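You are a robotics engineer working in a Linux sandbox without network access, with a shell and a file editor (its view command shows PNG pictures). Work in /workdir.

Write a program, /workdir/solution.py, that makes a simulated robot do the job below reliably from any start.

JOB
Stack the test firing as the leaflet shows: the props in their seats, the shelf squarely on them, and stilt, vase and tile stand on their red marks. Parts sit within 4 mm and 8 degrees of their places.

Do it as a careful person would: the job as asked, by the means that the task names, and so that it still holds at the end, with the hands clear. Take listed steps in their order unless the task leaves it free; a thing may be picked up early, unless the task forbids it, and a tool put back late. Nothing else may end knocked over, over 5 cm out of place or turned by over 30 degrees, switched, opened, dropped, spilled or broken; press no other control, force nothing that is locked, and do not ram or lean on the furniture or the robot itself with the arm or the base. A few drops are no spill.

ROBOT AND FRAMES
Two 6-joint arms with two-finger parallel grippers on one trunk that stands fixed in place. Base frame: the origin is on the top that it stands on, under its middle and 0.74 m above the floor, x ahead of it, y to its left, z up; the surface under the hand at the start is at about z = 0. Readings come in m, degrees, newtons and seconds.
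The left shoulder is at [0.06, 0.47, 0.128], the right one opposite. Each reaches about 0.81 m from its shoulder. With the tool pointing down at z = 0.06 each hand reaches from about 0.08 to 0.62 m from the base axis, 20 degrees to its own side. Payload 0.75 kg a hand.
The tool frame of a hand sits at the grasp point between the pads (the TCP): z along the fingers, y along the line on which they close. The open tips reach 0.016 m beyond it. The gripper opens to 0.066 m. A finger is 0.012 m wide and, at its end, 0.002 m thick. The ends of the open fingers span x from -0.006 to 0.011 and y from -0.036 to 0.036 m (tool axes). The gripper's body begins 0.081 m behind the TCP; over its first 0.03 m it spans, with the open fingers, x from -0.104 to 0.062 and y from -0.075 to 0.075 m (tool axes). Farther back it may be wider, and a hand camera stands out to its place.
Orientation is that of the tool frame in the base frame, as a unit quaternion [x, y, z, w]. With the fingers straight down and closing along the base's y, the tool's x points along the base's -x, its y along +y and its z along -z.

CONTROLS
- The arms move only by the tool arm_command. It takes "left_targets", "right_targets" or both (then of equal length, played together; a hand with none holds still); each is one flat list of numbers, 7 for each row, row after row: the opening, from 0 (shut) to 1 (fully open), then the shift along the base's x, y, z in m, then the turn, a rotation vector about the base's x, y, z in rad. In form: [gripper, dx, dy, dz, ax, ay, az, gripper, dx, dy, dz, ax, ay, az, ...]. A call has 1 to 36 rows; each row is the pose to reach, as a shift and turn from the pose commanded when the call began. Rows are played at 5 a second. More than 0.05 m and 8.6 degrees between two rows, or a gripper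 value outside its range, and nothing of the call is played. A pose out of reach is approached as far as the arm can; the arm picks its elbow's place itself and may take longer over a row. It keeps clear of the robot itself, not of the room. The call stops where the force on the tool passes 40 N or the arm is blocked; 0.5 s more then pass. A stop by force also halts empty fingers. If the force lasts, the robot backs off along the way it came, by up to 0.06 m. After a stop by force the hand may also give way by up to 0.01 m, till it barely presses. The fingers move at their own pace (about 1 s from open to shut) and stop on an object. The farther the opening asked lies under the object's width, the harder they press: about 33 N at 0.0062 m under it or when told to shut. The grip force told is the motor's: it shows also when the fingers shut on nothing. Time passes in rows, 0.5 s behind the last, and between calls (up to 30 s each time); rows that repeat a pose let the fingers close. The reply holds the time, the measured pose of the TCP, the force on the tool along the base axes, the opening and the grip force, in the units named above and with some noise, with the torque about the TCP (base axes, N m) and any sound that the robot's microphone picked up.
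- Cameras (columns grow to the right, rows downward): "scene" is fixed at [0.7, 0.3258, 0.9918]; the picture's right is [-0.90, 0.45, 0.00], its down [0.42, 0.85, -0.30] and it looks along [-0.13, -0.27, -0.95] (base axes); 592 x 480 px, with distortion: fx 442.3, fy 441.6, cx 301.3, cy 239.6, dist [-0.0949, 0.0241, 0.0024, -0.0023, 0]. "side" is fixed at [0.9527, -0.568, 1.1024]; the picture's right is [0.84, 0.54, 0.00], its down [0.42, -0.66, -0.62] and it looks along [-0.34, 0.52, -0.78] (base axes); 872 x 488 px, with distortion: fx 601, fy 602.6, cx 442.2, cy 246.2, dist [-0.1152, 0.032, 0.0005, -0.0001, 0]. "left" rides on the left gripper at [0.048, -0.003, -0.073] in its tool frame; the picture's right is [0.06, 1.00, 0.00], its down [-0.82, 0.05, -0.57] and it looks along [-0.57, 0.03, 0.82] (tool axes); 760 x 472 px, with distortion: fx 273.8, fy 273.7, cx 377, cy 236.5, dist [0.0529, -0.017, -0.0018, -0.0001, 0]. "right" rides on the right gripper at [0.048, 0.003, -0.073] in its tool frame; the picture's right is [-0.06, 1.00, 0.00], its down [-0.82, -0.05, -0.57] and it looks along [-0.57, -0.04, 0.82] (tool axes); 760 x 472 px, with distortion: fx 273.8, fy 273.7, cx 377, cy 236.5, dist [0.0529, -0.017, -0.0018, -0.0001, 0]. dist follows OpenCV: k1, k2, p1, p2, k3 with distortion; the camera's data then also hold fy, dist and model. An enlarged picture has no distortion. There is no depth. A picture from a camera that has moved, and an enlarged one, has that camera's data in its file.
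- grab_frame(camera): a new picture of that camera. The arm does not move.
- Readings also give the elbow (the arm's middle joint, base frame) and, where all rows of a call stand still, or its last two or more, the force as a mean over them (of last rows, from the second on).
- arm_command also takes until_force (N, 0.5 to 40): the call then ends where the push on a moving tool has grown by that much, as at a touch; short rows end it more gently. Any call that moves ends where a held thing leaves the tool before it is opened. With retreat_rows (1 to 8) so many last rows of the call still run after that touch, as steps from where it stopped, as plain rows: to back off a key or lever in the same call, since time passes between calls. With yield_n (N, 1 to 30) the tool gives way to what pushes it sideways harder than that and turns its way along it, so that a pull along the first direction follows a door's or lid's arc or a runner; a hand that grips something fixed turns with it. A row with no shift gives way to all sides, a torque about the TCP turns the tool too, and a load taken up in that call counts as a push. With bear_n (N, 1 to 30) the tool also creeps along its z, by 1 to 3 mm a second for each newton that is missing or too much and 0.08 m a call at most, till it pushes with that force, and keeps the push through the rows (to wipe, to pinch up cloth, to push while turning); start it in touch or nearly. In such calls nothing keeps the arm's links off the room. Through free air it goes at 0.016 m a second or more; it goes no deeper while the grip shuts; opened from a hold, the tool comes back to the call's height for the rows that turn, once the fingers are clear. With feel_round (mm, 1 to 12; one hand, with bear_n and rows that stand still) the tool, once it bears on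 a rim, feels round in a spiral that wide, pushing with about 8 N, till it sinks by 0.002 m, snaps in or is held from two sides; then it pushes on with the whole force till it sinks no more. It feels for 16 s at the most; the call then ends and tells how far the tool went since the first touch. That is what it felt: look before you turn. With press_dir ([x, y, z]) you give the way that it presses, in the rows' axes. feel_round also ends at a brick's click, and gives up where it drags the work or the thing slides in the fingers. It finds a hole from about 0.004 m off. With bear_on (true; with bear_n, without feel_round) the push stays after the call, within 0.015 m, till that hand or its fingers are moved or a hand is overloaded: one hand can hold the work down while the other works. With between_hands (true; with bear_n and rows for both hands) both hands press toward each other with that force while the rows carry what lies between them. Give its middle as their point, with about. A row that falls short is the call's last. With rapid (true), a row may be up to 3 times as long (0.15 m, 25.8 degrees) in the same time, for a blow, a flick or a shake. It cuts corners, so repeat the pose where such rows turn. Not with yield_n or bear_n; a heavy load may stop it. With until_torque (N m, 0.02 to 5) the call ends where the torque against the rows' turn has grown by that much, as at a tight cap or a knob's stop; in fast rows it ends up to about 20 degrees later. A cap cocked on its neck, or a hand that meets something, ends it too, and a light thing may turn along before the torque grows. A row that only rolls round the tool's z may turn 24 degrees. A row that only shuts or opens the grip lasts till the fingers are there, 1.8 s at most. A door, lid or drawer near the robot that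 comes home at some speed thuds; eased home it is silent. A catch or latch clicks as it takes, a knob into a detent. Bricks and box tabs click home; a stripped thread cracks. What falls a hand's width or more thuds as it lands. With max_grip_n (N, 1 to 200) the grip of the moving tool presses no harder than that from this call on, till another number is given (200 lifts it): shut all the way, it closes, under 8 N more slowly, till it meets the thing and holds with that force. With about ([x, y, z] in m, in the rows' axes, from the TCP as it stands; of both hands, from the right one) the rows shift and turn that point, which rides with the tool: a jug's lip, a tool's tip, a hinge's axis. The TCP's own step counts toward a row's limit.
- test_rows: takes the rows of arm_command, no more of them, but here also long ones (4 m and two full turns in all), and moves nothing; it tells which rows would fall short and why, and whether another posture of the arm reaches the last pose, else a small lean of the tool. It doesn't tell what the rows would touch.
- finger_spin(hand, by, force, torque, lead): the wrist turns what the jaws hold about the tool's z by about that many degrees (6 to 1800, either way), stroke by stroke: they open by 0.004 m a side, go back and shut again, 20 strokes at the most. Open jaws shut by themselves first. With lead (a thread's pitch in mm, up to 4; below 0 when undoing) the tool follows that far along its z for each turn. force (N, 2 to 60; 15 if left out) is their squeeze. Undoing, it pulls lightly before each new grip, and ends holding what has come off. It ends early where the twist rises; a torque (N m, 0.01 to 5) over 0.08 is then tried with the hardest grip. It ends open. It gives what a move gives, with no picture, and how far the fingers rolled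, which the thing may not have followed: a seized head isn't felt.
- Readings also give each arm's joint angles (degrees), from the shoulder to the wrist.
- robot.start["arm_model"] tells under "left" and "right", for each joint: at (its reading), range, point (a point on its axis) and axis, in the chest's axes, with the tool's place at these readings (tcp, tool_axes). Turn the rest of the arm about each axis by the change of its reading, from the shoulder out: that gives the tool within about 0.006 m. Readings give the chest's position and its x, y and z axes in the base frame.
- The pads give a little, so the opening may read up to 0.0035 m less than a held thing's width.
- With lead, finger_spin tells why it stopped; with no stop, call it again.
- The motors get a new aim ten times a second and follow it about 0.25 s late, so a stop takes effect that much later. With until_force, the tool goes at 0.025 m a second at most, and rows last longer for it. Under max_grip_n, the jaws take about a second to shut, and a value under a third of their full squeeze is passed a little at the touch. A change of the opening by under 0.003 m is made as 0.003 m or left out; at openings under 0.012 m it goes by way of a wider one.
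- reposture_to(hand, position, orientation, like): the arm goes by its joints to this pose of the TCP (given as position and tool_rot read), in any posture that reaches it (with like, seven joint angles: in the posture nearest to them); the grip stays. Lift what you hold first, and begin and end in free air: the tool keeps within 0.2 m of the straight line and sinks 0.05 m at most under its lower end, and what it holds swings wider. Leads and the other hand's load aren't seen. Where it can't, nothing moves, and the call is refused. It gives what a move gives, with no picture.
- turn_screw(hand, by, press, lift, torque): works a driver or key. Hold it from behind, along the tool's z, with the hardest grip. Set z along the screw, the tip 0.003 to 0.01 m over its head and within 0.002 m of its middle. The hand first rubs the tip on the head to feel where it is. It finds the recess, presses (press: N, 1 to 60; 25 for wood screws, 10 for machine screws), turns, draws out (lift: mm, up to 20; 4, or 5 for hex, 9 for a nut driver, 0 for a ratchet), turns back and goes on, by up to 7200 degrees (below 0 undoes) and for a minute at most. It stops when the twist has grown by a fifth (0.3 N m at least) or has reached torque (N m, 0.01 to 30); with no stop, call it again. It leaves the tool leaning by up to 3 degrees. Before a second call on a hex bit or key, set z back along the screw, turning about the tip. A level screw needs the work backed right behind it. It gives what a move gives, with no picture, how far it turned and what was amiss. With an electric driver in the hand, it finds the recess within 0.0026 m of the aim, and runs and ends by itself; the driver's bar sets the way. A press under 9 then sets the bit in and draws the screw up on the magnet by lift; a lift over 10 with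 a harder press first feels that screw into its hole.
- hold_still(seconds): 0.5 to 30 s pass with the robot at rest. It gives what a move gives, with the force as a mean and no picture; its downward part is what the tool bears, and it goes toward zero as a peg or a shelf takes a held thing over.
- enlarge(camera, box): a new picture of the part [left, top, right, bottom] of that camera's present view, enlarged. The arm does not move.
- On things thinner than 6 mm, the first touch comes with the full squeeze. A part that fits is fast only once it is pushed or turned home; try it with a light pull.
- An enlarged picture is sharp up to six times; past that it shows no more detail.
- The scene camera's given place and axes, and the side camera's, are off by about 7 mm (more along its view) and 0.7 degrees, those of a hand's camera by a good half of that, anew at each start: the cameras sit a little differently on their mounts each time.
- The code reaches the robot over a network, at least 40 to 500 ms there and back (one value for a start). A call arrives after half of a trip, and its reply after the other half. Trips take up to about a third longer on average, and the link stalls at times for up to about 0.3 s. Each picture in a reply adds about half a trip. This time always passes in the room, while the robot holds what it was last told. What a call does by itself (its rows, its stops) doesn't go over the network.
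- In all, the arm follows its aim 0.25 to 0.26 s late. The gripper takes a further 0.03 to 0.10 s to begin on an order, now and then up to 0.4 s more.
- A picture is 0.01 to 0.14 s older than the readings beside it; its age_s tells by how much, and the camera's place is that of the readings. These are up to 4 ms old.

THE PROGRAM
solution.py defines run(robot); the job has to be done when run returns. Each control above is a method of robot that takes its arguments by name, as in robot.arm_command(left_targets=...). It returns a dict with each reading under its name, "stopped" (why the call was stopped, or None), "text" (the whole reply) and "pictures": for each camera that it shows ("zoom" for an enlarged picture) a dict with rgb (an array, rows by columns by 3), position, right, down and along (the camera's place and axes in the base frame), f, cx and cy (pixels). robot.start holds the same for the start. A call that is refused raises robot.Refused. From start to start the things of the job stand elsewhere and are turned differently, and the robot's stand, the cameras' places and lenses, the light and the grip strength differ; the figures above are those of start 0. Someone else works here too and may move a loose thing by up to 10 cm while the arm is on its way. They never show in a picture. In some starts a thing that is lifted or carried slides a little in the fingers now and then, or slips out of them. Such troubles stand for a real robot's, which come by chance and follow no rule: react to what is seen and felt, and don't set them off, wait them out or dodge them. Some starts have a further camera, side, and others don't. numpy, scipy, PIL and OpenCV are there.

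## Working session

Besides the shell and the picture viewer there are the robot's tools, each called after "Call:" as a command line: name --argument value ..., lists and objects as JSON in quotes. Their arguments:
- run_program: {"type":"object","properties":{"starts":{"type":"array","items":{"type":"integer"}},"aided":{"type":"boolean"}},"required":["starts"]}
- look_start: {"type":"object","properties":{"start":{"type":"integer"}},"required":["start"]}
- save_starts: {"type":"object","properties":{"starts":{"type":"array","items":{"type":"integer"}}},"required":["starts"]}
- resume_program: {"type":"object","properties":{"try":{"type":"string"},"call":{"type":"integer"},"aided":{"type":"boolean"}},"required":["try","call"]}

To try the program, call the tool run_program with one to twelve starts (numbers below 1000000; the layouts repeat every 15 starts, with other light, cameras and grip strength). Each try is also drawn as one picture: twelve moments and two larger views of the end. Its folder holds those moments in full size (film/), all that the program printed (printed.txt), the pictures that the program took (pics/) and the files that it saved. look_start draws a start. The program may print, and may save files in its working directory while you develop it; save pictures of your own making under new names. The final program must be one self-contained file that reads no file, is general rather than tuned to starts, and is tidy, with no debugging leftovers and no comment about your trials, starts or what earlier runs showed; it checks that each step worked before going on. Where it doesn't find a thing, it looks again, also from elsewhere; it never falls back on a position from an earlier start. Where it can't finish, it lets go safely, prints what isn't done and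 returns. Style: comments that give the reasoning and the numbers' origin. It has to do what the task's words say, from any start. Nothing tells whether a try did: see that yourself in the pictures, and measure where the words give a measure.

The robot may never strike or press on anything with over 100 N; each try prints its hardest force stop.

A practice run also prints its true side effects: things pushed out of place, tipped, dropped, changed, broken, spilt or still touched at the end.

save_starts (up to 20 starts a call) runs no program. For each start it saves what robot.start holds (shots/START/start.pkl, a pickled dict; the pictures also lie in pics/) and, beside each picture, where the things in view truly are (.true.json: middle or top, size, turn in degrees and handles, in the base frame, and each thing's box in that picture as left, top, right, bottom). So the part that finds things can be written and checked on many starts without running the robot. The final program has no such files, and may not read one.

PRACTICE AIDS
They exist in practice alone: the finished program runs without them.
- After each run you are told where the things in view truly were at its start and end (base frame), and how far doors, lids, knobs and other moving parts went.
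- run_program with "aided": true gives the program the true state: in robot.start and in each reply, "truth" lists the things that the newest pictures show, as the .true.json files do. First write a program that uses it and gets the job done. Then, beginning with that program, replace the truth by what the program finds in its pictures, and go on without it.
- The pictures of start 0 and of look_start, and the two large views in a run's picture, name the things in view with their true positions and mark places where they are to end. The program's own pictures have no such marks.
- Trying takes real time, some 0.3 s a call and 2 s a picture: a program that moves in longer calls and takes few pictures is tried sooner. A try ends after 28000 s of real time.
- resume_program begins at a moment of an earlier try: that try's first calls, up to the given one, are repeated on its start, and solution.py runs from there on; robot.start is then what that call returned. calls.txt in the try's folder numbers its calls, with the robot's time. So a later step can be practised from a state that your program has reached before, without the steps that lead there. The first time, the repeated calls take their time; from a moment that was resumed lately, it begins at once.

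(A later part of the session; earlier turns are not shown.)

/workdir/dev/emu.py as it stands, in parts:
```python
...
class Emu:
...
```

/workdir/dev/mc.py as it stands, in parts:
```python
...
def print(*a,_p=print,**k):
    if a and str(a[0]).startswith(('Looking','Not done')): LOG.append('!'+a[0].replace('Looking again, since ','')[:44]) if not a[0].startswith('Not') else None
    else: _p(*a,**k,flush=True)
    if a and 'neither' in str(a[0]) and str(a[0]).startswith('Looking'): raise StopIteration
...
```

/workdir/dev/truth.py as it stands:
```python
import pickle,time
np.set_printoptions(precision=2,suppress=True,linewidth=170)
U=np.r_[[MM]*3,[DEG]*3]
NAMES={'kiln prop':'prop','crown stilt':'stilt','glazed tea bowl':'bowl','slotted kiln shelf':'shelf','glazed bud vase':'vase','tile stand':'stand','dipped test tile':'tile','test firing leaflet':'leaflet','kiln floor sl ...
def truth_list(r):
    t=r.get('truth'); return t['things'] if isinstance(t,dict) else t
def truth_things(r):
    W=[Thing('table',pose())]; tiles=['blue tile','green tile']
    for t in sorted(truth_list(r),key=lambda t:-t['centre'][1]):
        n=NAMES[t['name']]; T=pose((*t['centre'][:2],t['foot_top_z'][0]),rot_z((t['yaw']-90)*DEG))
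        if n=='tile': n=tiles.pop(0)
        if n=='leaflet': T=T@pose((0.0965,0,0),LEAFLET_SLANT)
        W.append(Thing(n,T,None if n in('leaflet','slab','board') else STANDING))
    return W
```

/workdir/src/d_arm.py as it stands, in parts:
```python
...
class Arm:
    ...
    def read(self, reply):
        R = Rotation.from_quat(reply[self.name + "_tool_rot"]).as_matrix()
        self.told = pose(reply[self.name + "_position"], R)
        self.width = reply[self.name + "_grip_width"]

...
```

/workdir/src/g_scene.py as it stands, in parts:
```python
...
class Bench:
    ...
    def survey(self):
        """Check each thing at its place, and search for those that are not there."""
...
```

```bash
cd /workdir; cat src/d_arm.py src/e_hand.py
```

```text
# ---------------------------------------------------------------------------
# The arms. Link sizes and ranges are those of robot.start["arm_model"].
# ---------------------------------------------------------------------------
UPPER_ARM, FOREARM, HAND_LENGTH = np.hypot(0.3, 0.06), 0.3, 0.1998
ELBOW_BEND = np.arctan2(0.06, 0.3)
FULL_REACH = UPPER_ARM + FOREARM
FULL_OPENING = 66 * MM
# Elbow and wrist keep 16 and 18 degrees off their straight postures, where the robot
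# would not take an aim as given. Plans stay in these limits, and moves within 6 degrees.
JOINT_LOW = np.array([-170, -100, 27.3, -130, 18, -168]) * DEG
JOINT_HIGH = np.array([170, 68, 170, 130, 122, 168]) * DEG
# Half the width of each joint's friction band, measured by slow reversals.
FRICTION = np.array([0.32, 0.68, 0.43, 0.09, 0.07, 0.23]) * DEG
# How far a joint ends from where this model expects it.
SCATTER = np.array([0.1, 0.15, 0.2, 0.15, 0.2, 0.17]) * DEG
# Sag of each joint for a metre of level lever to the elbow, wrist and hand.
SAG = np.array([[0, 0, 0], [0.8, 0.6, 1.0], [0, 0.6, 1.0],
                [0, 0, 5], [0, 0, 4], [0, 0, 0]]) * DEG
HAND_WEIGHT_AT = np.array([-0.015, 0, -0.1])


class Arm:
    """Moves one arm so that its readings, not its aims, follow a path."""

    def __init__(self, robot, name):
        self.robot, self.name = robot, name
        self.side = 1 if name == "right" else -1
        self.shoulder = np.add(robot.start["chest position"],
                               robot.start["arm_model"][name]["point"][1])
        self.read(robot.start)
        self.opening = 1.0
        # For each joint: the sag beyond the model, and the friction band.
        self.give = np.c_[np.zeros(6), FRICTION]
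        self.give_cov = np.array([np.diag([(0.2 * DEG) ** 2, (0.15 * f) ** 2]) for f in FRICTION])
        self.aimed = self.forward(self.resting_aim(self.q))

    def frames(self, q):
        """The tool's pose, and each joint's place and axis."""
        waist = rot_z(self.side * q[0])
        fore = waist @ rot_y(q[1] + q[2])
        rolled = fore @ rot_z(self.side * q[3])
        R = rolled @ rot_y(q[4]) @ rot_z(self.side * q[5])
        elbow = self.shoulder + UPPER_ARM * waist @ rot_y(q[1] + ELBOW_BEND)[:, 2]
        wrist = elbow + FOREARM * fore[:, 2]
        places = np.array([self.shoulder, self.shoulder, elbow, wrist, wrist, wrist])
        axes = np.array([self.side * UP, waist[:, 1], waist[:, 1],
                         self.side * fore[:, 2], rolled[:, 1], self.side * R[:, 2]])
        return pose(wrist + HAND_LENGTH * R[:, 2], R), places, axes

    def forward(self, q):
        return self.frames(q)[0]

    def to_wrist(self, T):
        return T[:3, 3] - HAND_LENGTH * T[:3, 2] - self.shoulder

    def inverse(self, T):
        """The joints, elbow up, that come nearest to a pose."""
        x, y, z = self.to_wrist(T)
        span = min(np.sqrt(x * x + y * y + z * z), FULL_REACH - 1e-6)
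        lift = np.arccos((UPPER_ARM ** 2 + span ** 2 - FOREARM ** 2) / (2 * UPPER_ARM * span))
        fold = np.arccos((span ** 2 - UPPER_ARM ** 2 - FOREARM ** 2) / (2 * UPPER_ARM * FOREARM))
        waist, upper = np.arctan2(y, x), np.arctan2(np.hypot(x, y), z) - lift
        M = (rot_z(waist) @ rot_y(upper + fold)).T @ T[:3, :3]
        return np.array([self.side * waist, upper - ELBOW_BEND, fold + ELBOW_BEND,
                         self.side * np.arctan2(M[1, 2], M[0, 2]), np.arccos(M[2, 2]),
                         self.side * np.arctan2(M[2, 1], -M[2, 0])])

    def read(self, reply):
        R = Rotation.from_quat(reply[self.name + "_tool_rot"]).as_matrix()
        self.told = pose(reply[self.name + "_position"], R)
        self.width = reply[self.name + "_grip_width"]

    @property
    def q(self):
        return self.inverse(self.told)

    def sag(self, q):
        T, places, axes = self.frames(q)
        weights = np.array([places[2], places[3], apply(T, HAND_WEIGHT_AT)])
        moments = np.cross(weights - places[:, None], -UP)
        return ((moments * axes[:, None]).sum(2) * SAG).sum(1)

    def resting_aim(self, q):
        """The aim that holds the joints at q with no strain on their friction."""
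        return q - self.sag(q) - self.give[:, 0]

    def play(self, aims):
        """Send tool poses as rows: 36 a call, each under 50 mm and 8.6 degrees."""
        steps = [(a, step_between(a, b)) for a, b in zip([self.aimed, *aims], aims)]
        aims = [nudged(a, step * (k + 1) / n) for a, step in steps
                for n in [int(max(norm(step[:3]) / (48 * MM), norm(step[3:]) / (8.4 * DEG))) + 1]
                for k in range(n)]
        for first in range(0, len(aims), 36):
            batch = aims[first:first + 36]
            rows = [[self.opening, *step_between(self.aimed, T)] for T in batch]
            try:
                reply = self.robot.arm_command(**{self.name + "_targets": np.ravel(rows).tolist()})
            except self.robot.Refused as refusal:
                raise Trouble(f"the {self.name} arm refused a move: {refusal}") from refusal
            self.read(reply)
            self.aimed = batch[-1]
            if reply["stopped"]:
                self.settle_aim()
                raise Trouble(f"the {self.name} arm stopped: {reply['stopped']}")

    def follow(self, legs, free=True):
        """Follow legs of joint readings, one a row. `free` says that nothing is touched.

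        A joint moves only once its aim leads by the friction band. Two more rows
        at the end let it catch up.
        """
        ends = np.array([leg[-1] for leg in legs])
        if np.maximum(JOINT_LOW - ends, ends - JOINT_HIGH).max() > 6 * DEG:
            raise Trouble(f"the {self.name} arm cannot reach so far")
        start, aims = self.q, []
        travel = np.abs(legs[-1][-1] - start).max()
        for leg in legs:
            lead, start = np.clip((leg[-1] - start) / SCATTER, -1, 1), leg[-1]
            aims += [self.forward(self.resting_aim(q) + lead * self.give[:, 1]) for q in leg]
        self.play(aims + [aims[-1]] * 2)
        if norm(self.told[:3, 3] - self.forward(start)[:3, 3]) > 18 * MM:
            self.settle_aim()
            raise Trouble(f"something held the {self.name} arm back")
        # The miss at the end tells sag and friction, by a Kalman step for each joint.
        # One of over three deviations is more likely a touch, and counts as three.
        miss = self.q - start
        self.give_cov[:, 0, 0] += (0.04 * DEG + 0.003 * travel) ** 2
        for j in np.flatnonzero((np.abs(lead) > 0.9) & free):
            row = np.array([1, -lead[j]])
            spread = np.sqrt(row @ self.give_cov[j] @ row + SCATTER[j] ** 2)
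            gain = self.give_cov[j] @ row / spread ** 2
            self.give[j] += gain * np.clip(miss[j], -3 * spread, 3 * spread)
            self.give_cov[j] -= np.outer(gain, row @ self.give_cov[j])

    def press(self, by):
        """Lower the aim from where it is, so that the joints keep their strain."""
        self.play([shifted(self.aimed, -by * UP)] * 3)

    def sink_till_touch(self):
        """Go straight down till the tool trails by more than friction accounts for."""
        top = self.told[2, 3]
        for drop in np.arange(4, 200, 4) * MM:
            self.press(4 * MM)
            if drop - (top - self.told[2, 3]) > 14 * MM:
                return

    def set_fingers(self, width):
        """Open or shut to a width; five rows are the second that this takes."""
        self.opening = float(np.clip(width / FULL_OPENING, 0, 1))
        self.play([self.aimed] * 5)

    def settle_aim(self):
        """Make the aim known exactly, where the arm is: rows only tell its change."""
        self.aimed = self.forward(self.resting_aim(self.q))
        self.give_cov[:, 0, 0] += (0.2 * DEG) ** 2
        try:
            self.read(self.robot.reposture_to(
                hand=self.name, position=self.aimed[:3, 3].tolist(),
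                orientation=Rotation.from_matrix(self.aimed[:3, :3]).as_quat().tolist()))
        except self.robot.Refused:
            self.give_cov[:, 0, 0] += (1 * DEG) ** 2


def eased(count):
    """Fractions of a move, row by row, that start and end gently."""
    return (1 - np.cos(np.pi * np.arange(1, count + 1) / count)) / 2


def hand_axes(heading, tilt):
    """Fingers closing level, tilted from straight down to point along heading."""
    return rot_z(heading) @ rot_y(np.pi - tilt)


# ---------------------------------------------------------------------------
# A hand: an arm that knows, from its camera, where its fingers truly are.
# ---------------------------------------------------------------------------
# The readings' error is modelled as an offset in each joint, a slack in each
# that is forgotten as the posture changes, and a shift of the arm's base against
# the frame in which the scene camera placed the things.
OFFSET_DOUBT = np.array([2, 2, 2, 3, 3, 3]) * DEG
SLACK_DOUBT, SLACK_MEMORY, SLACK_FLOOR = 0.35 * DEG, 60 * DEG, 0.06 * DEG
BASE_DOUBT = np.array([15, 15, 3]) * MM
FIRST_DOUBT = np.diag(np.r_[OFFSET_DOUBT, [SLACK_DOUBT] * 6, BASE_DOUBT] ** 2)
# Balls round the gripper's body (x, y, z, radius in tool axes): the fingers'
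# rail, the block behind it, the camera and the wrist.
BODY = np.array([(0, y, -88, 22) for y in range(-60, 61, 20)]
                + [(-90, 0, -84, 26), (-65, 0, -88, 26), (-40, 0, -100, 26)]
                + [(48, 0, -80, 16), (48, 0, -97, 16)]
                + [(0, 0, z, 38) for z in range(-120, -211, -30)]) * MM
# The links are bars of some 22 mm radius; the rest is for the doubt in their places.
LINK_RADIUS = 27 * MM
# The gaps kept on the way by the fingers and by the arm, and what will do at need.
# The first allows for a load that has slid down.
ROOMS = np.array([(22, 15), (15, 15), (15, 8), (12, 2), (6, 0)]) * MM
# Someone may move a part unseen, so the fingers travel above the tallest one:
# the vase on the board, 82 mm high.
SAFE_HEIGHT = 95 * MM
ROW_SHIFT, ROW_TURN = 30 * MM, 8 * DEG  # the most for a row, under the limits
# How far a thing may be from where it was: at rest, and gripped. If it slides, it
# stays in the plane of the pads, so that doubt is in tool axes.
STANDING, LYING = doubt(1.5, 0.05, 0.05, 1.5), doubt(1.5, 0.7, 2, 2)
IN_HAND = doubt(0.5, 0.5, 0.6, 0.6)
SLID = np.diag([4 * MM, 0.2 * MM, 4 * MM, 0.2 * DEG, 8 * DEG, 0.2 * DEG]) ** 2
PAD = np.array([3, 0, 11]) * MM  # the middle of the fingertips' pads, in tool axes


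def size_of(step):
    """A step as one length. Height matters less, and a turn acts over 35 mm."""
    return max(norm(step[:2]), abs(step[2]) / 2, 35 * MM * norm(step[3:]))


class Hand(Arm):
    def __init__(self, robot, name, bench):
        super().__init__(robot, name)
        self.bench, self.held = bench, None
        # The held thing's pose in tool axes: as last seen, and as it was gripped.
        self.grasp = self.gripped = None
        self.grip_share = 0.0  # how well it matched then; a slide shows as a drop
        self.failures = collections.Counter()  # of each grip
        self.mount = inv(self.told) @ Picture(robot.start["pictures"][name]).told
        self.mount_share = 0.0
        self.error, self.error_cov = np.zeros(15), FIRST_DOUBT.copy()
        # Parked ahead of its shoulder and a little outward, it hides nothing.
        self.home = self.inverse(pose(self.shoulder + (0.25, -0.08 * self.side, 0.11),
                                      hand_axes(0, 0)))

    def true_frames(self, q):
        T, places, axes = self.frames(q + self.error[:6] + self.error[6:12])
        return shifted(T, self.error[12:]), places + self.error[12:], axes

    @property
    def tool(self):
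        return self.true_frames(self.q)[0]

    def joints_for(self, T):
        return self.inverse(shifted(T, -self.error[12:])) - self.error[:6] - self.error[6:12]

    def span(self, T):
        return norm(self.to_wrist(T) - self.error[12:])

    def fingers(self, tool):
        return [Thing("finger", tool @ pose((0, side * self.width / 2, 0)), None, shape, True)
                for side, shape in FINGERS.items()]

    def hold(self, thing):
        """Take note that the thing rides with the hand from now on; None ends that."""
        if self.held:
            self.held.rides = False
        self.held = thing
        if thing:
            thing.rides, thing.doubt = True, IN_HAND
            self.grasp = self.gripped = inv(self.tool) @ thing.T
            self.grip_share = thing.share
        # A change of load bends the arm anew.
        self.give_cov[:, 0, 0] += (0.25 * DEG) ** 2
        self.error_cov[6:12, 6:12] += np.eye(6) * (0.15 * DEG) ** 2

    def follow(self, legs, free=True):
        before = self.q
        try:
            super().follow(legs, free)
        finally:
            kept = np.exp(-norm(self.q - before) / SLACK_MEMORY)
            scale = np.r_[np.ones(6), np.full(6, kept), np.ones(3)]
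            self.error *= scale
            self.error_cov *= np.outer(scale, scale)
            self.error_cov[6:12, 6:12] += np.eye(6) * (
                (1 - kept ** 2) * SLACK_DOUBT ** 2 + SLACK_FLOOR ** 2)
            if self.held:
                self.held.T = self.tool @ self.grasp

    # -- Looking ------------------------------------------------------------
    def find_mount(self):
        """Find the camera's true place on the hand, from the open fingertips."""
        zoom = self.robot.enlarge(camera=self.name, box=[230, 130, 530, 316])
        picture, fingers = Picture(zoom["pictures"]["zoom"]), self.fingers(pose())
        for finger in fingers:
            finger.rides = False
        view = View(picture, self.mount, doubt(4, 4, 0.4, 0.4))
        fits = [Fit([view], fingers, fingers, (50, 35, 25) + FAR[:-2],
                    np.r_[aside, 0, 0, 0, 0])
                for aside in [(0, 0), *circle(5 * MM, n=4)]]
        fit = max(fits, key=lambda fit: fit.share)
        if fit.share > max(self.mount_share, POOR_MATCH):
            self.mount, self.mount_share = fit.camera, fit.share

    def look(self, sought=None, from_above=False):
        """Take a picture, and correct the hand's pose and the things' by it.

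        The held thing and the sought one are also looked for farther off. The
        hand's camera tells distances poorly, which a view from above makes up for.
        """
        picture = Picture(self.robot.grab_frame(camera=self.name)["pictures"][self.name])
        tool, places, axes = self.true_frames(self.q)
        camera = tool @ self.mount
        J = np.c_[np.cross(axes, camera[:3, 3] - places), axes].T
        J = np.c_[J, J, np.eye(6, 3)]
        view = View(picture, camera, J @ self.error_cov @ J.T)
        # Setting out from the pose as gripped keeps one wrong fit from lasting.
        if self.held:
            self.held.T = tool @ self.gripped
        things, watched = self.bench.things + self.fingers(tool), self.bench.watched

        def fitted(views, reaches, first):
            fit = Fit(views, things, watched, reaches, first, NEAR[2] if views[1:] else NEAR[0])
            if not (self.held and self.seek_slide(fit)):
                return fit
            self.held.T = camera @ inv(fit.camera) @ fit.seen[self.held].T
            return Fit(views, things, watched, NEAR, step_between(camera, fit.camera), NEAR[2])

        found = best_camera(view, things, watched)
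        if found.share < GOOD_MATCH:
            # An earlier picture may have misled the hand, which then is too sure of itself.
            wider = self.error_cov + FIRST_DOUBT / 4
            anew = best_camera(view._replace(cov=J @ wider @ J.T), things, watched)
            if anew.share > found.share + 0.08:
                self.error_cov, view, found = wider, anew.views[0], anew
        fit = fitted([view], NEAR, step_between(camera, found.camera))
        if fit.share < POOR_MATCH:
            raise Trouble(f"the {self.name} camera does not show what was expected")
        if from_above:
            above = self.bench.close_view(self.held.middle)._replace(balls=self.balls(self.q))
            both = fitted([view, above], FAR[1:], step_between(camera, fit.camera))
            points, share = both.match(self.held, 1)
            if points >= 20 and share >= CLEAR_MATCH and both.share > fit.share - 0.1:
                fit = both
        gain = self.error_cov @ J.T @ np.linalg.inv(view.cov)
        self.error += gain @ step_between(camera, fit.camera)
        self.error_cov -= gain @ (view.cov - fit.camera_cov) @ gain.T
        if sought and fit.seen[sought].share < GOOD_MATCH:
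            aside = [np.r_[way, 0, 0, 0, 0] for way in [(0, 0), *circle(5 * MM, n=4)]]
            fit.seek(sought, aside, 16 * sought.doubt)
        for thing in watched:
            twin = fit.seen[thing]
            thing.points, thing.share = twin.points, twin.share
            if thing.in_sight and not self.bench.covered(thing):
                thing.T = twin.T
        if self.held:
            if self.held.in_sight:
                self.grasp = self.mount @ inv(fit.camera) @ self.held.T
            self.held.T = self.tool @ self.grasp
        return fit

    def seek_slide(self, fit):
        """Try the held thing's last pose, and new ones if it matches far worse than it did."""
        held, tool = self.held, fit.camera @ inv(self.mount)
        before, axes = fit.seen[held], block_diag(tool[:3, :3], tool[:3, :3])
        spread, last = axes @ SLID @ axes.T, step_between(before.T, tool @ self.grasp)

        def poor():
            points, share = fit.match(held, -1)
            return (fit.seen[held].share < max(self.grip_share - 0.15, CLEAR_MATCH)
                    or points >= 20 and share < CLEAR_MATCH)

        if size_of(last) > 1.5 * MM:
            fit.seek(held, [last], spread, 0.02, NEAR)
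        if poor():  # its weight may draw it down till the pads are at its very top
            drops = np.outer(np.arange(3, 22, 3) * MM, np.r_[-UP, 0, 0, 0])
            fit.seek(held, drops, spread, reaches=NEAR)
        if poor():
            lever = fit.seen[held].p - apply(tool, PAD)
            steps = [np.r_[np.cross(swing, lever), swing]
                     for swing in np.outer([0, -8 * DEG, 8 * DEG], tool[:3, 1])]
            steps += [axes @ (x, 0, z, 0, 0, 0) for x, z in circle(5 * MM, n=4)]
            fit.seek(held, steps, spread)
        return fit.seen[held] is not before

    # -- Moving -------------------------------------------------------------
    def balls(self, q):
        """Balls (x, y, z, radius) that cover the arm, but for its fingers."""
        T, (shoulder, _, elbow, wrist, _, _), axes = self.true_frames(q)
        # The upper arm runs straight for most of its length, then bends to the elbow.
        bar = turn(-ELBOW_BEND * axes[1]) @ (elbow - shoulder)
        links = np.r_[np.linspace(shoulder, shoulder + bar, 24), np.linspace(elbow, wrist, 16)]
        return np.c_[np.r_[apply(T, BODY[:, :3]), links],
                     np.r_[BODY[:, 3], np.full(len(links), LINK_RADIUS)]]

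    def gaps(self, q, width, things, load=None):
        """The least gaps to the things: of the fingers with a (shape, grasp) load,
        and of the rest of the arm."""
        fine = [shape.skin + (0, side * width / 2, 0) for side, shape in FINGERS.items()]
        fine = np.vstack(fine + ([apply(load[1], load[0].skin)] if load else []))
        balls = self.balls(q)
        return np.array([clearance(apply(self.true_frames(q)[0], fine), 0, things),
                         clearance(balls[:, :3], balls[:, 3], things)])

    def slide(self, T, pace=8 * MM, free=True):
        """Go straight to a pose nearby. Four rows or more end truest."""
        start, step = self.tool, step_between(self.tool, T)
        count = max(int(1.6 * max(norm(step[:3]) / pace, norm(step[3:]) / (3 * DEG))) + 2, 4)
        self.follow([[self.joints_for(nudged(start, step * f)) for f in eased(count)]], free)

    def raised(self, q, lift):
        """The joints that hold the tool higher up, drawn in where the reach ends."""
        T = shifted(self.true_frames(q)[0], lift * UP)
        way = self.to_wrist(T)
        level = np.sqrt(max(max(self.span(self.true_frames(q)[0]), 0.58) ** 2 - way[2] ** 2, 0.04))
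        return self.joints_for(shifted(T, way * (1, 1, 0) * min(level / norm(way[:2]) - 1, 0)))

    def leg(self, a, b):
        """Rows of joint readings from a to b."""
        poses = [self.forward(q) for q in np.linspace(a, b, 7)]
        steps = np.array([step_between(*pair) for pair in zip(poses, poses[1:])])
        rows = 6 * max(norm(steps[:, :3]).max() / ROW_SHIFT, norm(steps[:, 3:]).max() / ROW_TURN)
        return [a + (b - a) * f for f in eased(int(1.7 * rows) + 2)] if rows > 0.03 else [b]

    def safe_lift(self, q):
        """How far the hand has to rise from a posture to pass over the board's parts."""
        points = np.r_[[(0, 0, 16 * MM)], BODY[:, :3]]
        if self.held:
            points = np.r_[points, apply(self.grasp, self.held.shape.points)]
        return max(SAFE_HEIGHT - apply(self.true_frames(q)[0], points)[:, 2].min(), 0)

    def ways(self, q):
        """Postures to pass on the way to q: at a safe height, at others, then detours."""
        safe = np.array([self.safe_lift(self.q), self.safe_lift(q)])
        lifts = np.array(list(itertools.product([0, 30, 60, 100, 150], repeat=2))) * MM
        for first, last in [safe, *sorted(lifts, key=lambda pair: np.maximum(
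                pair - safe, 5 * (safe - pair)).sum())]:
            yield [self.raised(self.q, first), self.raised(q, last)]
        chance = np.random.default_rng(0)
        for _ in range(40):
            a, b = (self.raised(end, chance.uniform(0, 80 * MM)) for end in (self.q, q))
            via = self.raised(a + (b - a) * chance.uniform(0, 1, 6), chance.uniform(0, 120 * MM))
            yield [a, via, b]

    def travel(self, q):
        """Go to a posture by the first way that keeps clear of everything."""
        things = [thing for thing in self.bench.things if thing is not self.held]
        load = self.held and (self.held.shape, self.grasp)
        ends = [(self.forward(end)[:3, 3], self.gaps(end, self.width, things, load))
                for end in (self.q, q)]

        def clear(row, room):
            # Near its ends, a way cannot have much more room than they have.
            near = [gaps - 2 * MM + 0.15 * norm(self.forward(row)[:3, 3] - p) for p, gaps in ends]
            return (self.gaps(row, self.width, things, load) >= np.min([room, *near], 0)).all()

        for room, way in itertools.product(ROOMS, self.ways(q)):
            pairs = list(zip([self.q, *way], [*way, q]))
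            if all(clear(row, room) for a, b in pairs
                   for row in np.linspace(a, b, 2 * len(self.leg(a, b)))):
                return self.follow([self.leg(a, b) for a, b in pairs if norm(b - a) > 1e-3] or [[q]])
        raise Trouble(f"the {self.name} arm finds no clear way")

    def close_in(self, T, within, point=pose(), pace=8 * MM):
        """Slide to a pose, again and again till a point of the tool is near enough.

        Every move ends some 0.7 mm off at random, which the readings show.
        """
        for _ in range(5):
            if size_of(step_between(self.tool @ point, T @ point)) < within:
                return
            self.slide(T, pace)


def best_camera(view, things, watched):
    """Fit the camera to the standing things: from its expected pose, then from likely others.

    Where the pose is in doubt by millimetres, some edges may match their neighbours'.
    So the search then goes on till nearly all of them match.
    """
    standing = [thing for thing in watched if not thing.rides]
    enough = SURE_MATCH + 0.05 if np.trace(view.cov[:3, :3]) > (10 * MM) ** 2 else GOOD_MATCH
    fit = Fit([view], things, standing, NEAR, loose_within=0)
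    chance = np.random.default_rng(0)
    for count in (1, 12, 40):
        if fit.share >= enough:
            break
        guesses = [view.camera] + [nudged(view.camera, step) for step in
                                   chance.multivariate_normal(np.zeros(6), view.cov, count - 1)]
        found = [(score, swung(view.picture, guess, shift)) for guess in guesses
                 for score, shift in Edges(view, guess, things, standing, 12)
                 .best_shifts(guess, 90, 3)]
        found.sort(key=lambda pair: -pair[0])
        fits = [Fit([view], things, standing, FAR, step_between(view.camera, first), 0)
                for _, first in found[:4]]
        fit = max([fit, *fits], key=lambda fit: fit.share)
    return fit
```

```bash
cd /workdir; cat dev/mk.sh dev/mc.sh dev/t41.py; sed -n 1,200p dev/mc.py; ls runs | tail -30
```

```text
#!/bin/bash
# mk.sh extra files...: solution.py = src + extras
cd /workdir; cat src/*.py "$@" > solution.py; python -c "import ast;ast.parse(open('/workdir/solution.py').read())"
#!/bin/bash
# mc.sh mode names from n : two processes; prints failures and a count
export OMP_NUM_THREADS=1; cd /workdir; h=$(( $3 + $4/2 )); e=$(( $3 + $4 ))
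timeout ${TO:-540} python dev/mc.py $1 $2 $3-$h > /tmp/mc_a.txt 2>&1 & timeout ${TO:-540} python dev/mc.py $1 $2 $h-$e > /tmp/mc_b.txt 2>&1; wait
cat /tmp/mc_a.txt /tmp/mc_b.txt > /tmp/mc.txt; echo "$1 $2: ok $(grep -c ^ok /tmp/mc.txt) of $(wc -l < /tmp/mc.txt)"; grep -E "${SHOW:-^[^o]|!}" /tmp/mc.txt | cut -c1-200
exec(open('/workdir/dev/ld.py').read()); exec(open('/workdir/dev/emu.py').read())
run=sys.argv[1]; S=pickle.load(open(f'/workdir/runs/{run}/scenes.pkl','rb')); e=Emu(S[0]); b=Bench(e)
_b=Bench.best_of
def bo(s,name,poses,*a):
    r=_b(s,name,poses,*a)
    if poses and r.share: print(name,len(poses),r.p.round(3),round(lean_of(r.T)/DEG),r.points,'%.2f'%r.share)
    return r
Bench.best_of=bo
b.survey(); print(b.missing)
v=b.wide_view(np.array([.5,-.15,.03])); ed=Edges(v,v.camera,b.things,b.watched); ed.search(v.camera,3)
sheet([overlay(ed,v.camera,2)],1,'/workdir/v/a.png')
# symbolic runs: one part is moved or laid down at random, and the job is planned to its end
exec(open('/workdir/dev/ld.py').read())
LF=pickle.load(open('/workdir/dev/leaflets.pkl','rb'))
def leaflet(cx,cy,yaw): return Thing('leaflet',pose((cx,cy,0),rot_z(yaw*DEG))@pose((0.0965,0,0),LEAFLET_SLANT))
class R:
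    start=_start
    class Refused(Exception): pass
def follow(s,legs,free=True):
    ends=np.array([leg[-1] for leg in legs])
    if np.maximum(JOINT_LOW-ends,ends-JOINT_HIGH).max()>6*DEG: raise Trouble('cannot reach')
    s.told=s.forward(ends[-1])
Arm.follow=follow; Arm.press=lambda s,by:None; Arm.settle_aim=lambda s:None; Arm.sink_till_touch=lambda s:None
CUR=[None]
def setf(s,w): s.width=w if w>0 else CUR[0].grip.width-1*MM
Arm.set_fingers=setf; Hand.find_mount=lambda s:None; Bench.survey=lambda s:None; Job.look_round=lambda s,h,x:None
def look(s,*a,**k):
    for t in s.bench.things: t.points,t.share=100,1.
Hand.look=look
def td(c,goal,depth): c.hand.slide(c.over(goal,0))
Carry.touch_down=td
_r=Carry.run; LOG=[]
def r(c,*a):
    CUR[0]=c; LOG.append(f"{c.thing.name[:5]}{c.hand.name[0].upper()}{c.grip.key[2]}w{c.grip.width*1000:.0f}:{c.trip.cost:.0f}"); _r(c,*a)
Carry.run=r
def print(*a,_p=print,**k):
    if a and str(a[0]).startswith(('Looking','Not done')): LOG.append('!'+a[0].replace('Looking again, since ','')[:44]) if not a[0].startswith('Not') else None
    else: _p(*a,**k,flush=True)
    if a and 'neither' in str(a[0]) and str(a[0]).startswith('Looking'): raise StopIteration
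MOST_TRIES=5
def world(st):
    W=true_world(-0.1*(st==10))+[leaflet(*LF[st])]; W[0].T=pose(); return W
def free(t,T,W,gap=2*MM):
    sk=apply(T,t.shape.skin); sk=sk[sk[:,2]>T[2,3]-0.03]; sk=sk[sk[:,2]>0.0145+0.03*(T[2,3]>0.04)]
    m=apply(inv(W[1].T)@T,t.shape.middle)
    return abs(m[0])<0.13 and abs(m[1])<0.325 and clearance(sk,0,[x for x in W if x is not t])>gap
def upto(job,n):
    W=job.bench.things; props=job.bench.named('prop')[::-1]
    for s in STEPS[:n]: (props.pop(0) if s.name=='prop' else job.bench.named(s.name)[0]).T=job.goal(s)
def case(seed,mode,names):
    rng=np.random.default_rng(seed); st=int(rng.integers(15)); job=Job(R); W=job.bench.things=world(st); job.unprepared=[]
    for h in job.hands: h.told=h.forward(h.home)
    ks=[k for k,s in enumerate(STEPS) if s.name in names]; k=ks[rng.integers(len(ks))]; upto(job,k)
    t=[p for p in job.bench.named(STEPS[k].name) if p not in [job.at_goal(s) for s in STEPS]][-1]; p0=t.p.copy(); goal=job.goal(STEPS[k])
    while True:
        if mode=='move':
            a=rng.uniform(0,2*np.pi); d=rng.uniform(0.03,0.1); T=pose((p0[0]+d*np.cos(a),p0[1]+d*np.sin(a),0.012),rot_z(rng.uniform(-.5,.5)))
        else:
            xy=p0[:2]+(goal[:2,3]-p0[:2])*rng.uniform(0,0.5)+rng.normal(0,0.04,2)
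            T=pose((*xy,0.012),rot_z(rng.uniform(0,2*np.pi)))@(lying(t.name) if mode=='fall' else pose())
        if free(t,T,W): break
    t.T=T; m0=t.middle; LOG.clear(); t0=time.process_time()
    stop=k+1 if t.name!='prop' or mode!='fall' else 5
    global STEPS_ALL
    sl=job.steps_left
    if not os.environ.get('FULL'): job.steps_left=lambda:[s for s in sl() if STEPS.index(s)<stop]
    with contextlib.suppress(StopIteration): job.run()
    left=job.steps_left()
    out=[x for i,x in enumerate(LOG) if i==0 or x!=LOG[i-1]]
    print('FAIL' if left else 'ok  ',seed,'L%d'%st,t.name,(apply(inv(W[1].T),m0)[:2]/MM).round(),round(np.degrees(np.arctan2(*(T[1::-1,2] if mode=='fall' else T[1::-1,0])))),' '.join(out),'%.0fs'%(time.process_time()-t0))
    return job
if __name__=='__main__' and len(sys.argv)>3:
    a,b=map(int,sys.argv[3].split('-'))
    for seed in range(a,b): case(seed,sys.argv[1],sys.argv[2].replace('_',' ').split(','))
034_start38
034_start44
035_start16
035_start18
035_start21
035_start25
035_start27
035_start38
036_start2
036_start5
036_start7
036_start9
037_start40
037_start45
037_start46
037_start47
037_start49
037_start51
037_start52
037_start53
037_start54
037_start56
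037_start58
037_start59
038_start10
038_start2
038_start3
038_start5
038_start7
038_start9
```

```bash
cd /workdir; cat src/c_vision.py
```

```text
# ---------------------------------------------------------------------------
# Seeing: the shapes' edges are drawn into a picture, the real edges are sought
# beside them, and camera and things are moved till the two agree.
# ---------------------------------------------------------------------------
# Brightness, red against green and yellow against blue. The two hues count
# double, since shade changes them less than it changes brightness.
OPPONENT = np.array([[0.33, 0.34, 0.33], [1.2, -1.2, 0], [0.6, 0.6, -1.2]], np.float32)
PAINT_HUES = np.array(list(PAINTS.values())) @ OPPONENT.T
WIDEST_SHIFT = 48
NEAR, FAR = (7, 5, 4, 3, 2, 2), (18, 13, 9, 6, 4, 3, 2, 2)  # a fit's reaches, pixels
# Shares of edge points that found their edge. A thing in plain view has 0.8 or more.
PLAIN_MATCH, SURE_MATCH, GOOD_MATCH = 0.9, 0.8, 0.75
FAIR_MATCH, CLEAR_MATCH, POOR_MATCH = 0.68, 0.6, 0.5
FIXED = doubt(0.01, 0.01, 0.001, 0.001)  # a camera's place that is known


class Picture:
    """A picture with its lens. Camera axes: x right, y down, z along."""

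    def __init__(self, data):
        self.rgb = data["rgb"]
        self.size = np.array(self.rgb.shape[1::-1])
        self.f = np.array([data["f"], data.get("fy", data["f"])])
        self.centre = np.array([data["cx"], data["cy"]])
        self.dist = np.array(data.get("dist", np.zeros(5)), float)
        axes = np.c_[data["right"], data["down"], data["along"]]
        self.told = pose(data["position"], Rotation.from_matrix(axes).as_matrix())
        self.hues = cv2.GaussianBlur(self.rgb.astype(np.float32) @ OPPONENT.T, (0, 0), 0.7)
        self._slopes = {}

    def pixels(self, points):
        depth = np.maximum(points[..., 2], 1e-4)
        x, y = points[..., 0] / depth, points[..., 1] / depth
        k1, k2, p1, p2, _ = self.dist
        r2 = np.minimum(x * x + y * y, 3.0)  # the lens model ends at the corners
        gain = 1 + k1 * r2 + k2 * r2 * r2
        bent = np.stack([x * gain + 2 * p1 * x * y + p2 * (r2 + 2 * x * x),
                         y * gain + p1 * (r2 + 2 * y * y) + 2 * p2 * x * y], -1)
        return bent * self.f + self.centre

    def rays(self, pixels):
        rays = np.c_[(pixels - self.centre) / self.f, np.ones(len(pixels))]
        for _ in range(6):
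            rays[:, :2] += (pixels - self.pixels(rays)) / self.f
        return rays

    def holds(self, pixels, margin=0):
        return ((pixels >= margin) & (pixels <= self.size - 1 - margin)).all(-1)

    def slopes(self, shrink):
        """The hues' slopes across and down a shrunk copy, with a border all round."""
        if shrink not in self._slopes:
            small = cv2.GaussianBlur(self.hues, (0, 0), 0.7 * shrink)[::shrink, ::shrink]
            slopes = np.dstack([cv2.Sobel(small, -1, 1, 0), cv2.Sobel(small, -1, 0, 1)]) / 8
            slopes /= norm(slopes)[..., None] + 6  # so that no one strong edge decides
            self._slopes[shrink] = np.pad(slopes, [(WIDEST_SHIFT,) * 2] * 2 + [(0, 0)])
        return self._slopes[shrink]


# A picture, the pose expected of its camera, that pose's covariance, and balls
# (x, y, z, radius) round the robot, which may hide things.
View = collections.namedtuple("View", "picture camera cov balls", defaults=[np.zeros((0, 4))])


def cast(things, camera, rays):
    """Depth, thing and paint that each ray meets first; -1 stands for the room."""
    depth = np.full(len(rays), np.inf)
    owner, paint = np.full(len(rays), -1), np.full(len(rays), -1)
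    units = rays / norm(rays)[:, None]
    for k, thing in enumerate(things):
        shape, T = thing.shape, inv(camera) @ thing.T
        near = np.flatnonzero(norm(np.cross(units, apply(T, shape.middle))) < shape.radius)
        if not len(near):
            continue
        corners = apply(T, shape.points)[shape.faces]
        front = np.flatnonzero(np.linalg.det(corners) < -1e-13)
        if not len(front):
            continue
        # A ray meets a triangle where it is a positive mix of the corners.
        unmix = np.linalg.inv(corners[front]).transpose(2, 1, 0).astype(np.float32)
        mix = rays[near].astype(np.float32) @ unmix
        with np.errstate(divide="ignore"):
            reach = np.where(mix.min(0) >= 0, 1 / mix.sum(0), np.inf)
        face = (reach - shape.lifts[front].astype(np.float32)).argmin(1)
        reach = reach[np.arange(len(near)), face]
        wins = reach < depth[near]
        depth[near[wins]], owner[near[wins]] = reach[wins], k
        paint[near[wins]] = shape.paints[front[face[wins]]]
    return depth, owner, paint


class Edges:
    """Points along the visible edges of the watched things in one picture."""

    def __init__(self, view, camera, things, watched, spacing=5.0):
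        self.picture, self.things = view.picture, things
        rows = [self._sample(things.index(thing), camera, spacing) for thing in watched]
        self.owner, self.local, self.along, self.is_mark = map(np.concatenate, zip(*rows))
        points, pixels, normals = self.place(camera)
        aside = [self.picture.rays(pixels + side * normals) for side in (-2, 2)]
        found = cast(things, camera, np.vstack([points / points[:, 2:], *aside]))
        depth, owner, paint = (a.reshape(3, -1) for a in found)
        hidden = depth[0] < points[:, 2] - 3 * MM
        # Next to a finger, a thing lies in too deep a shade to be seen.
        covered = (depth < points[:, 2] - 6 * MM) | (paint == PAINT_NAMES.index("black"))
        hidden |= (covered & (owner != self.owner)).any(0)
        balls, units = apply(inv(camera), view.balls[:, :3]), points / norm(points)[:, None]
        hidden |= (norm(np.cross(units[:, None], balls)) < view.balls[:, 3]).any(1)
        before = np.where(self.is_mark, PAINT_NAMES.index("red"), paint[1])
        self.change = PAINT_HUES[paint[2]] - PAINT_HUES[before]
        # Against the room, or between like colours, either side may be the brighter.
        self.unsure = (paint[1:] < 0).any(0) | (norm(self.change) < 45)
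        keep = ~hidden & (norm(self.change) > 15)
        for name in ("owner", "local", "along", "is_mark", "change", "unsure"):
            setattr(self, name, getattr(self, name)[keep])

    def _sample(self, k, camera, spacing):
        shape, T = self.things[k].shape, inv(camera) @ self.things[k].T
        front = ((inv(T)[:3, 3] - shape.points[shape.faces[:, 0]]) * shape.normals).sum(1) > 0
        a, b = shape.sides.T
        shows = (front[a] != front[b]) | (
            front[a] & ((a == b) | (shape.paints[a] != shape.paints[b])))
        lines = np.r_[shape.points[shape.edges[shows]], shape.marks]
        # Short pieces keep the spacing even along lines that run toward the lens.
        count = np.ceil(norm(lines[:, 1] - lines[:, 0]) / (4 * MM) + 1e-6).astype(int)
        line = np.repeat(np.arange(len(lines)), count)
        nth = np.arange(len(line)) - np.repeat(np.cumsum(count) - count, count)
        piece = (lines[line, 1] - lines[line, 0]) / count[line, None]
        start = lines[line, 0] + piece * nth[:, None]
        ends = apply(T, np.stack([start, start + piece], 1))
        pixels = self.picture.pixels(ends)
        seen = (ends[..., 2] > 0.02).all(1) & self.picture.holds(pixels, 6).any(1)
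        run = np.r_[0, np.cumsum(norm(pixels[:, 1] - pixels[:, 0]) * seen)]
        stops = np.arange(spacing / 2, run[-1], spacing)
        i = np.searchsorted(run, stops, "right") - 1
        local = start[i] + piece[i] * ((stops - run[i]) / (run[i + 1] - run[i]))[:, None]
        inside = self.picture.holds(self.picture.pixels(apply(T, local)), 6)
        i, local = i[inside], local[inside]
        return np.full(len(i), k), local, piece[i] / norm(piece[i])[:, None], line[i] >= shows.sum()

    def place(self, camera):
        """The points in the camera's axes, their pixels and the edges' normals."""
        T = (inv(camera) @ np.array([thing.T for thing in self.things]))[self.owner]
        points = np.einsum("nij,nj->ni", T[:, :3, :3], self.local) + T[:, :3, 3]
        ahead = points + np.einsum("nij,nj->ni", T[:, :3, :3], self.along) * 1e-4
        pixels = self.picture.pixels(points)
        tangents = self.picture.pixels(ahead) - pixels
        tangents /= norm(tangents)[:, None] + 1e-12
        return points, pixels, tangents[:, ::-1] * (1, -1)

    def search(self, camera, reach):
        """Find the real edge within `reach` pixels of each point."""
        points, pixels, normals = self.place(camera)
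        if not len(points):
            self.found, self.weight = pixels, np.zeros(0)
            return
        offsets = np.arange(-reach - 0.5, reach + 0.6, 0.5)
        tangents = normals[:, ::-1] * (-1, 1)

        def slope(offset):
            line = pixels[:, None] + offset[..., None] * normals[:, None]
            total = 0
            for sign, t in itertools.product((-1, 1), (-1.5, 0, 1.5)):
                at = line + 0.75 * sign * normals[:, None] + t * tangents[:, None]
                total = total + sign * cv2.remap(self.picture.hues, at.astype(np.float32), None,
                                                 cv2.INTER_LINEAR, borderMode=cv2.BORDER_REPLICATE)
            return total / 4.5

        # A red line is two opposite edges, one line's width apart.
        half = np.maximum(0.4 * MARK_WIDTH * self.picture.f[0] / points[:, 2], 1.0) * self.is_mark
        step = slope(offsets + half[:, None])
        if self.is_mark.any():
            step[self.is_mark] = (step - slope(offsets - half[:, None]))[self.is_mark] / 2
        size = norm(step) + 1e-6
        agree = (step * self.change[:, None]).sum(2) / size / norm(self.change)[:, None]
        score = size * np.clip(1.5 * agree, 0.8 * self.unsure[:, None], 1)
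        left, mid, right = score[:, :-2], score[:, 1:-1], score[:, 2:]
        peaks = np.where((mid > left) & (mid >= right), mid, 0)
        best = (np.sqrt(peaks) * np.exp(-0.5 * (offsets[1:-1] / reach) ** 2)).argmax(1)
        left, mid, right, peak = (a[np.arange(len(best)), best] for a in (left, mid, right, peaks))
        fine = np.clip(0.5 * (right - left) / np.maximum(2 * mid - left - right, 1e-6), -1, 1)
        self.found = pixels + (offsets[1:-1][best] + 0.5 * fine)[:, None] * normals
        # Grain gives slopes of about 2 a pixel, a clear edge 10 or more.
        self.weight = np.clip((peak - 2.5) / 7.5, 0, 1)

    def misses(self, camera):
        _, pixels, normals = self.place(camera)
        return ((self.found - pixels) * normals).sum(1)

    def best_shifts(self, camera, reach, shrink, count=1):
        """(score, shift in pixels) where all points together best lie on edges."""
        _, pixels, normals = self.place(camera)
        use = ~self.is_mark & self.picture.holds(pixels, shrink)
        if use.sum() < 8:
            return []
        unit = self.change / norm(self.change)[:, None]
        expected = (normals[:, :, None] * unit[:, None]).reshape(-1, 6).astype(np.float32)
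        slopes, r = self.picture.slopes(shrink), min(int(reach / shrink), WIDEST_SHIFT)
        at = np.rint(pixels[use] / shrink).astype(int) + WIDEST_SHIFT
        score = sum(slopes[v - r:v + r + 1, u - r:u + r + 1] @ e
                    for e, (u, v) in zip(expected[use], at)) / use.sum()
        v, u = np.nonzero(score >= cv2.dilate(score, np.ones((5, 5))))
        return [(score[v[k], u[k]], np.array([u[k] - r, v[k] - r]) * float(shrink))
                for k in np.argsort(-score[v, u])[:count]]


class Fit:
    """Cameras and watched things, moved till their edges match the views.

    The things themselves stay as they are: `seen` has a copy of each at its new
    pose. Things that ride go with the first camera. `first` holds steps to set out
    with, for the cameras and then the things. Standing things stay put till the
    reach is down to `loose_within`, since they might settle on a neighbour's edge.
    """

    def __init__(self, views, things, watched, reaches, first=(), loose_within=np.inf):
        self.views, self.cameras = views, [view.camera for view in views]
        self.seen = {thing: thing.moved_to(thing.T) for thing in things}
        twins, watched = list(self.seen.values()), [self.seen[thing] for thing in watched]
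        free = [twin for twin in watched if twin.doubt is not None]
        # A round thing shows no turn about its axis, so it keeps the one it has.
        stiffness = block_diag(*(np.linalg.inv(view.cov) for view in views), *(
            np.linalg.inv(twin.doubt) + (0 if twin.shape.period else 1e9) * np.outer(axis, axis)
            for twin in free for axis in [np.r_[0, 0, 0, twin.T[:3, 2]]]))
        firm = np.diag(np.repeat([0] * len(views) + [1e14 * (not twin.rides) for twin in free], 6))
        moved = np.zeros(len(stiffness))
        moved[:len(first)] = first
        self._move(moved, free)
        for n, reach in enumerate(reaches):
            if n % 2 == 0:
                self.edges = [Edges(*pair, twins, watched) for pair in zip(views, self.cameras)]
            for edges, camera in zip(self.edges, self.cameras):
                edges.search(camera, reach)
            for _ in range(3):
                rows = [self._slopes(k, twins, free) for k in range(len(views))]
                J, miss, weight = map(np.concatenate, zip(*rows))
                # Far misses are other edges. Neighbouring points err together, so
                # each counts as 1.5 pixels of noise.
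                weight = weight / (1 + (miss / (0.35 * reach)) ** 2) ** 2 / 1.5 ** 2
                H = stiffness + firm * (reach > loose_within) + J.T @ (J * weight[:, None])
                step = np.linalg.solve(H, J.T @ (miss * weight) - stiffness @ moved)
                moved += step
                self._move(step, free)
        self.camera_cov = np.linalg.inv(H)[:6, :6]
        self.good = [(np.abs(edges.misses(camera)) < 1.3) & (edges.weight > 0.1)
                     for edges, camera in zip(self.edges, self.cameras)]
        self.share = self.good[0].sum() / max(len(self.good[0]), 1)
        for thing, twin in self.seen.items():
            twin.points, twin.share = self.match(thing)

    @property
    def camera(self):
        return self.cameras[0]

    def match(self, thing, view=0):
        """A thing's edge points in a view, and the share of them that found an edge."""
        good = self.good[view][self.edges[view].owner == list(self.seen).index(thing)]
        return len(good), good.sum() / max(len(good), 1)

    def seek(self, thing, steps, spread, margin=0.15, reaches=FAR):
        """Fit a thing anew from some steps away; keep a match that is better by a margin."""
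        twin = self.seen[thing]
        others = [other for other in self.seen.values() if other is not twin]
        views = [view._replace(camera=camera, cov=FIXED)
                 for view, camera in zip(self.views, self.cameras)]

        def fitted(step, doubt, reaches):
            guess = Thing(thing.name, twin.T, doubt, thing.shape)
            fit = Fit(views, others + [guess], [guess], reaches, np.r_[[0] * 6 * len(views), step])
            good = np.concatenate(fit.good)
            return good.sum() / (len(good) + 10), fit.seen[guess]

        options = [(fitted([], None, NEAR[-1:])[0] + margin, twin)]
        options += [fitted(step, spread, reaches) for step in steps]
        self.seen[thing] = max(options, key=lambda option: option[0])[1]

    def _move(self, step, free):
        steps, before = step.reshape(-1, 6), self.camera
        self.cameras = [nudged(*pair) for pair in zip(self.cameras, steps)]
        for twin, part in zip(free, steps[len(self.cameras):]):
            twin.T = nudged(twin.T, part)
        for twin in self.seen.values():
            if twin.rides:
                twin.T = self.camera @ inv(before) @ twin.T

    def _slopes(self, view, twins, free):
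        """How a view's misses change with the steps; the misses; and their weights."""
        edges, camera = self.edges[view], self.cameras[view]
        points, pixels, normals = edges.place(camera)
        pull = np.c_[normals, -(normals * points[:, :2]).sum(1) / points[:, 2]]
        pull = (pull * edges.picture.f[0] / points[:, 2:]) @ camera[:3, :3].T
        world = apply(camera, points)

        def about(T, part):
            return np.c_[pull, np.cross(world - T[:3, 3], pull)] * part[:, None]

        rides = np.array([float(twin.rides) for twin in twins])[edges.owner]
        columns = [about(T, rides * (k == 0) - (k == view)) for k, T in enumerate(self.cameras)]
        columns += [about(twin.T, edges.owner == twins.index(twin)) for twin in free]
        return np.hstack(columns), ((edges.found - pixels) * normals).sum(1), edges.weight


def tint(rgb):
    """Red and blue against green, as logarithms: shade leaves these much as they are."""
    logs = np.log(np.asarray(rgb, float) + 10)
    return logs[..., ::2] - logs[..., 1:2]


def has_its_colour(view, things, thing):
    """Whether a thing shows the tints of its paints, given the cast of the whole picture.

    Tints were measured to vary by up to 0.1 for pale paints and 0.26 for strong ones.
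    """
    picture, things = view.picture, things + [thing]
    corners = picture.pixels(apply(inv(view.camera) @ thing.T, thing.shape.points))
    grid = np.array(list(itertools.product(np.arange(0.025, 1, 0.05), repeat=2)))
    pixels = np.r_[corners.min(0) + grid * np.ptp(corners, axis=0), grid * picture.size]
    pixels = np.rint(pixels[picture.holds(pixels)]).astype(int)
    _, owner, paint = cast(things, view.camera, picture.rays(pixels))
    paints = np.array(list(PAINTS.values()))[paint]
    errors = tint(picture.rgb[pixels[:, 1], pixels[:, 0]]) - tint(paints)
    allowed = 0.2 + 0.25 * norm(tint(paints) - tint(PAINTS["slab"]))
    lit = (owner >= 0) & (paints.max(1) > 100)
    own, rest = lit & (owner == len(things) - 1), lit & (owner < len(things) - 1)
    if not (own.any() and rest.any()):
        return False
    return np.mean((norm(errors - np.median(errors[rest], 0)) < allowed)[own]) > 0.5


def swung(picture, camera, shift):
    """The camera, turned so that what it sees moves by so many pixels."""
    return camera @ pose(R=turn([shift[1] / picture.f[1], -shift[0] / picture.f[0], 0]))


def slid(picture, camera, thing, shift):
    """The thing's pose, moved level so that it shows so many pixels aside."""
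    pixel = picture.pixels(apply(inv(camera), thing.middle)) + shift
    ray = camera[:3, :3] @ picture.rays(pixel[None])[0]
    way = camera[:3, 3] - thing.middle
    return shifted(thing.T, way - ray * way[2] / ray[2])
```

```bash
cd /workdir; export OMP_NUM_THREADS=1; cat > dev/t56.py <<'E'
# first survey of many runs: what is missing, and the time
exec(open('/workdir/dev/ld.py').read()); exec(open('/workdir/dev/emu.py').read())
for run in sys.argv[1:]:
    S=pickle.load(open(f'/workdir/runs/{run}/scenes.pkl','rb')); e=Emu(S[0]); b=Bench(e); t0=time.process_time()
    b.survey(); print(run,b.missing,[t.name for t in b.things if not t.upright and t.name!='leaflet'],'%.0fs'%(time.process_time()-t0),flush=True)
E
(python dev/t56.py 037_start40 037_start45 037_start46 037_start47 037_start49 037_start51 > /tmp/a.txt 2>&1 & python dev/t56.py 037_start52 037_start53 037_start54 037_start56 037_start58 037_start59 > /tmp/b.txt 2>&1; wait); cat /tmp/a.txt /tmp/b.txt
```

```text
037_start40 [] [] 12s
037_start45 [] [] 8s
037_start46 [] [] 12s
037_start47 [] [] 10s
037_start49 [] [] 37s
037_start51 [] [] 12s
037_start52 [] [] 13s
037_start53 [] [] 12s
037_start54 [] [] 11s
037_start56 [] [] 14s
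037_start58 [] [] 31s
037_start59 [] [] 9s
```

```bash
cd /workdir; TO=500 dev/mc.sh move stilt,bowl,prop,vase,stand 0 60
```

```text
move stilt,bowl,prop,vase,stand: ok 60 of 60
```

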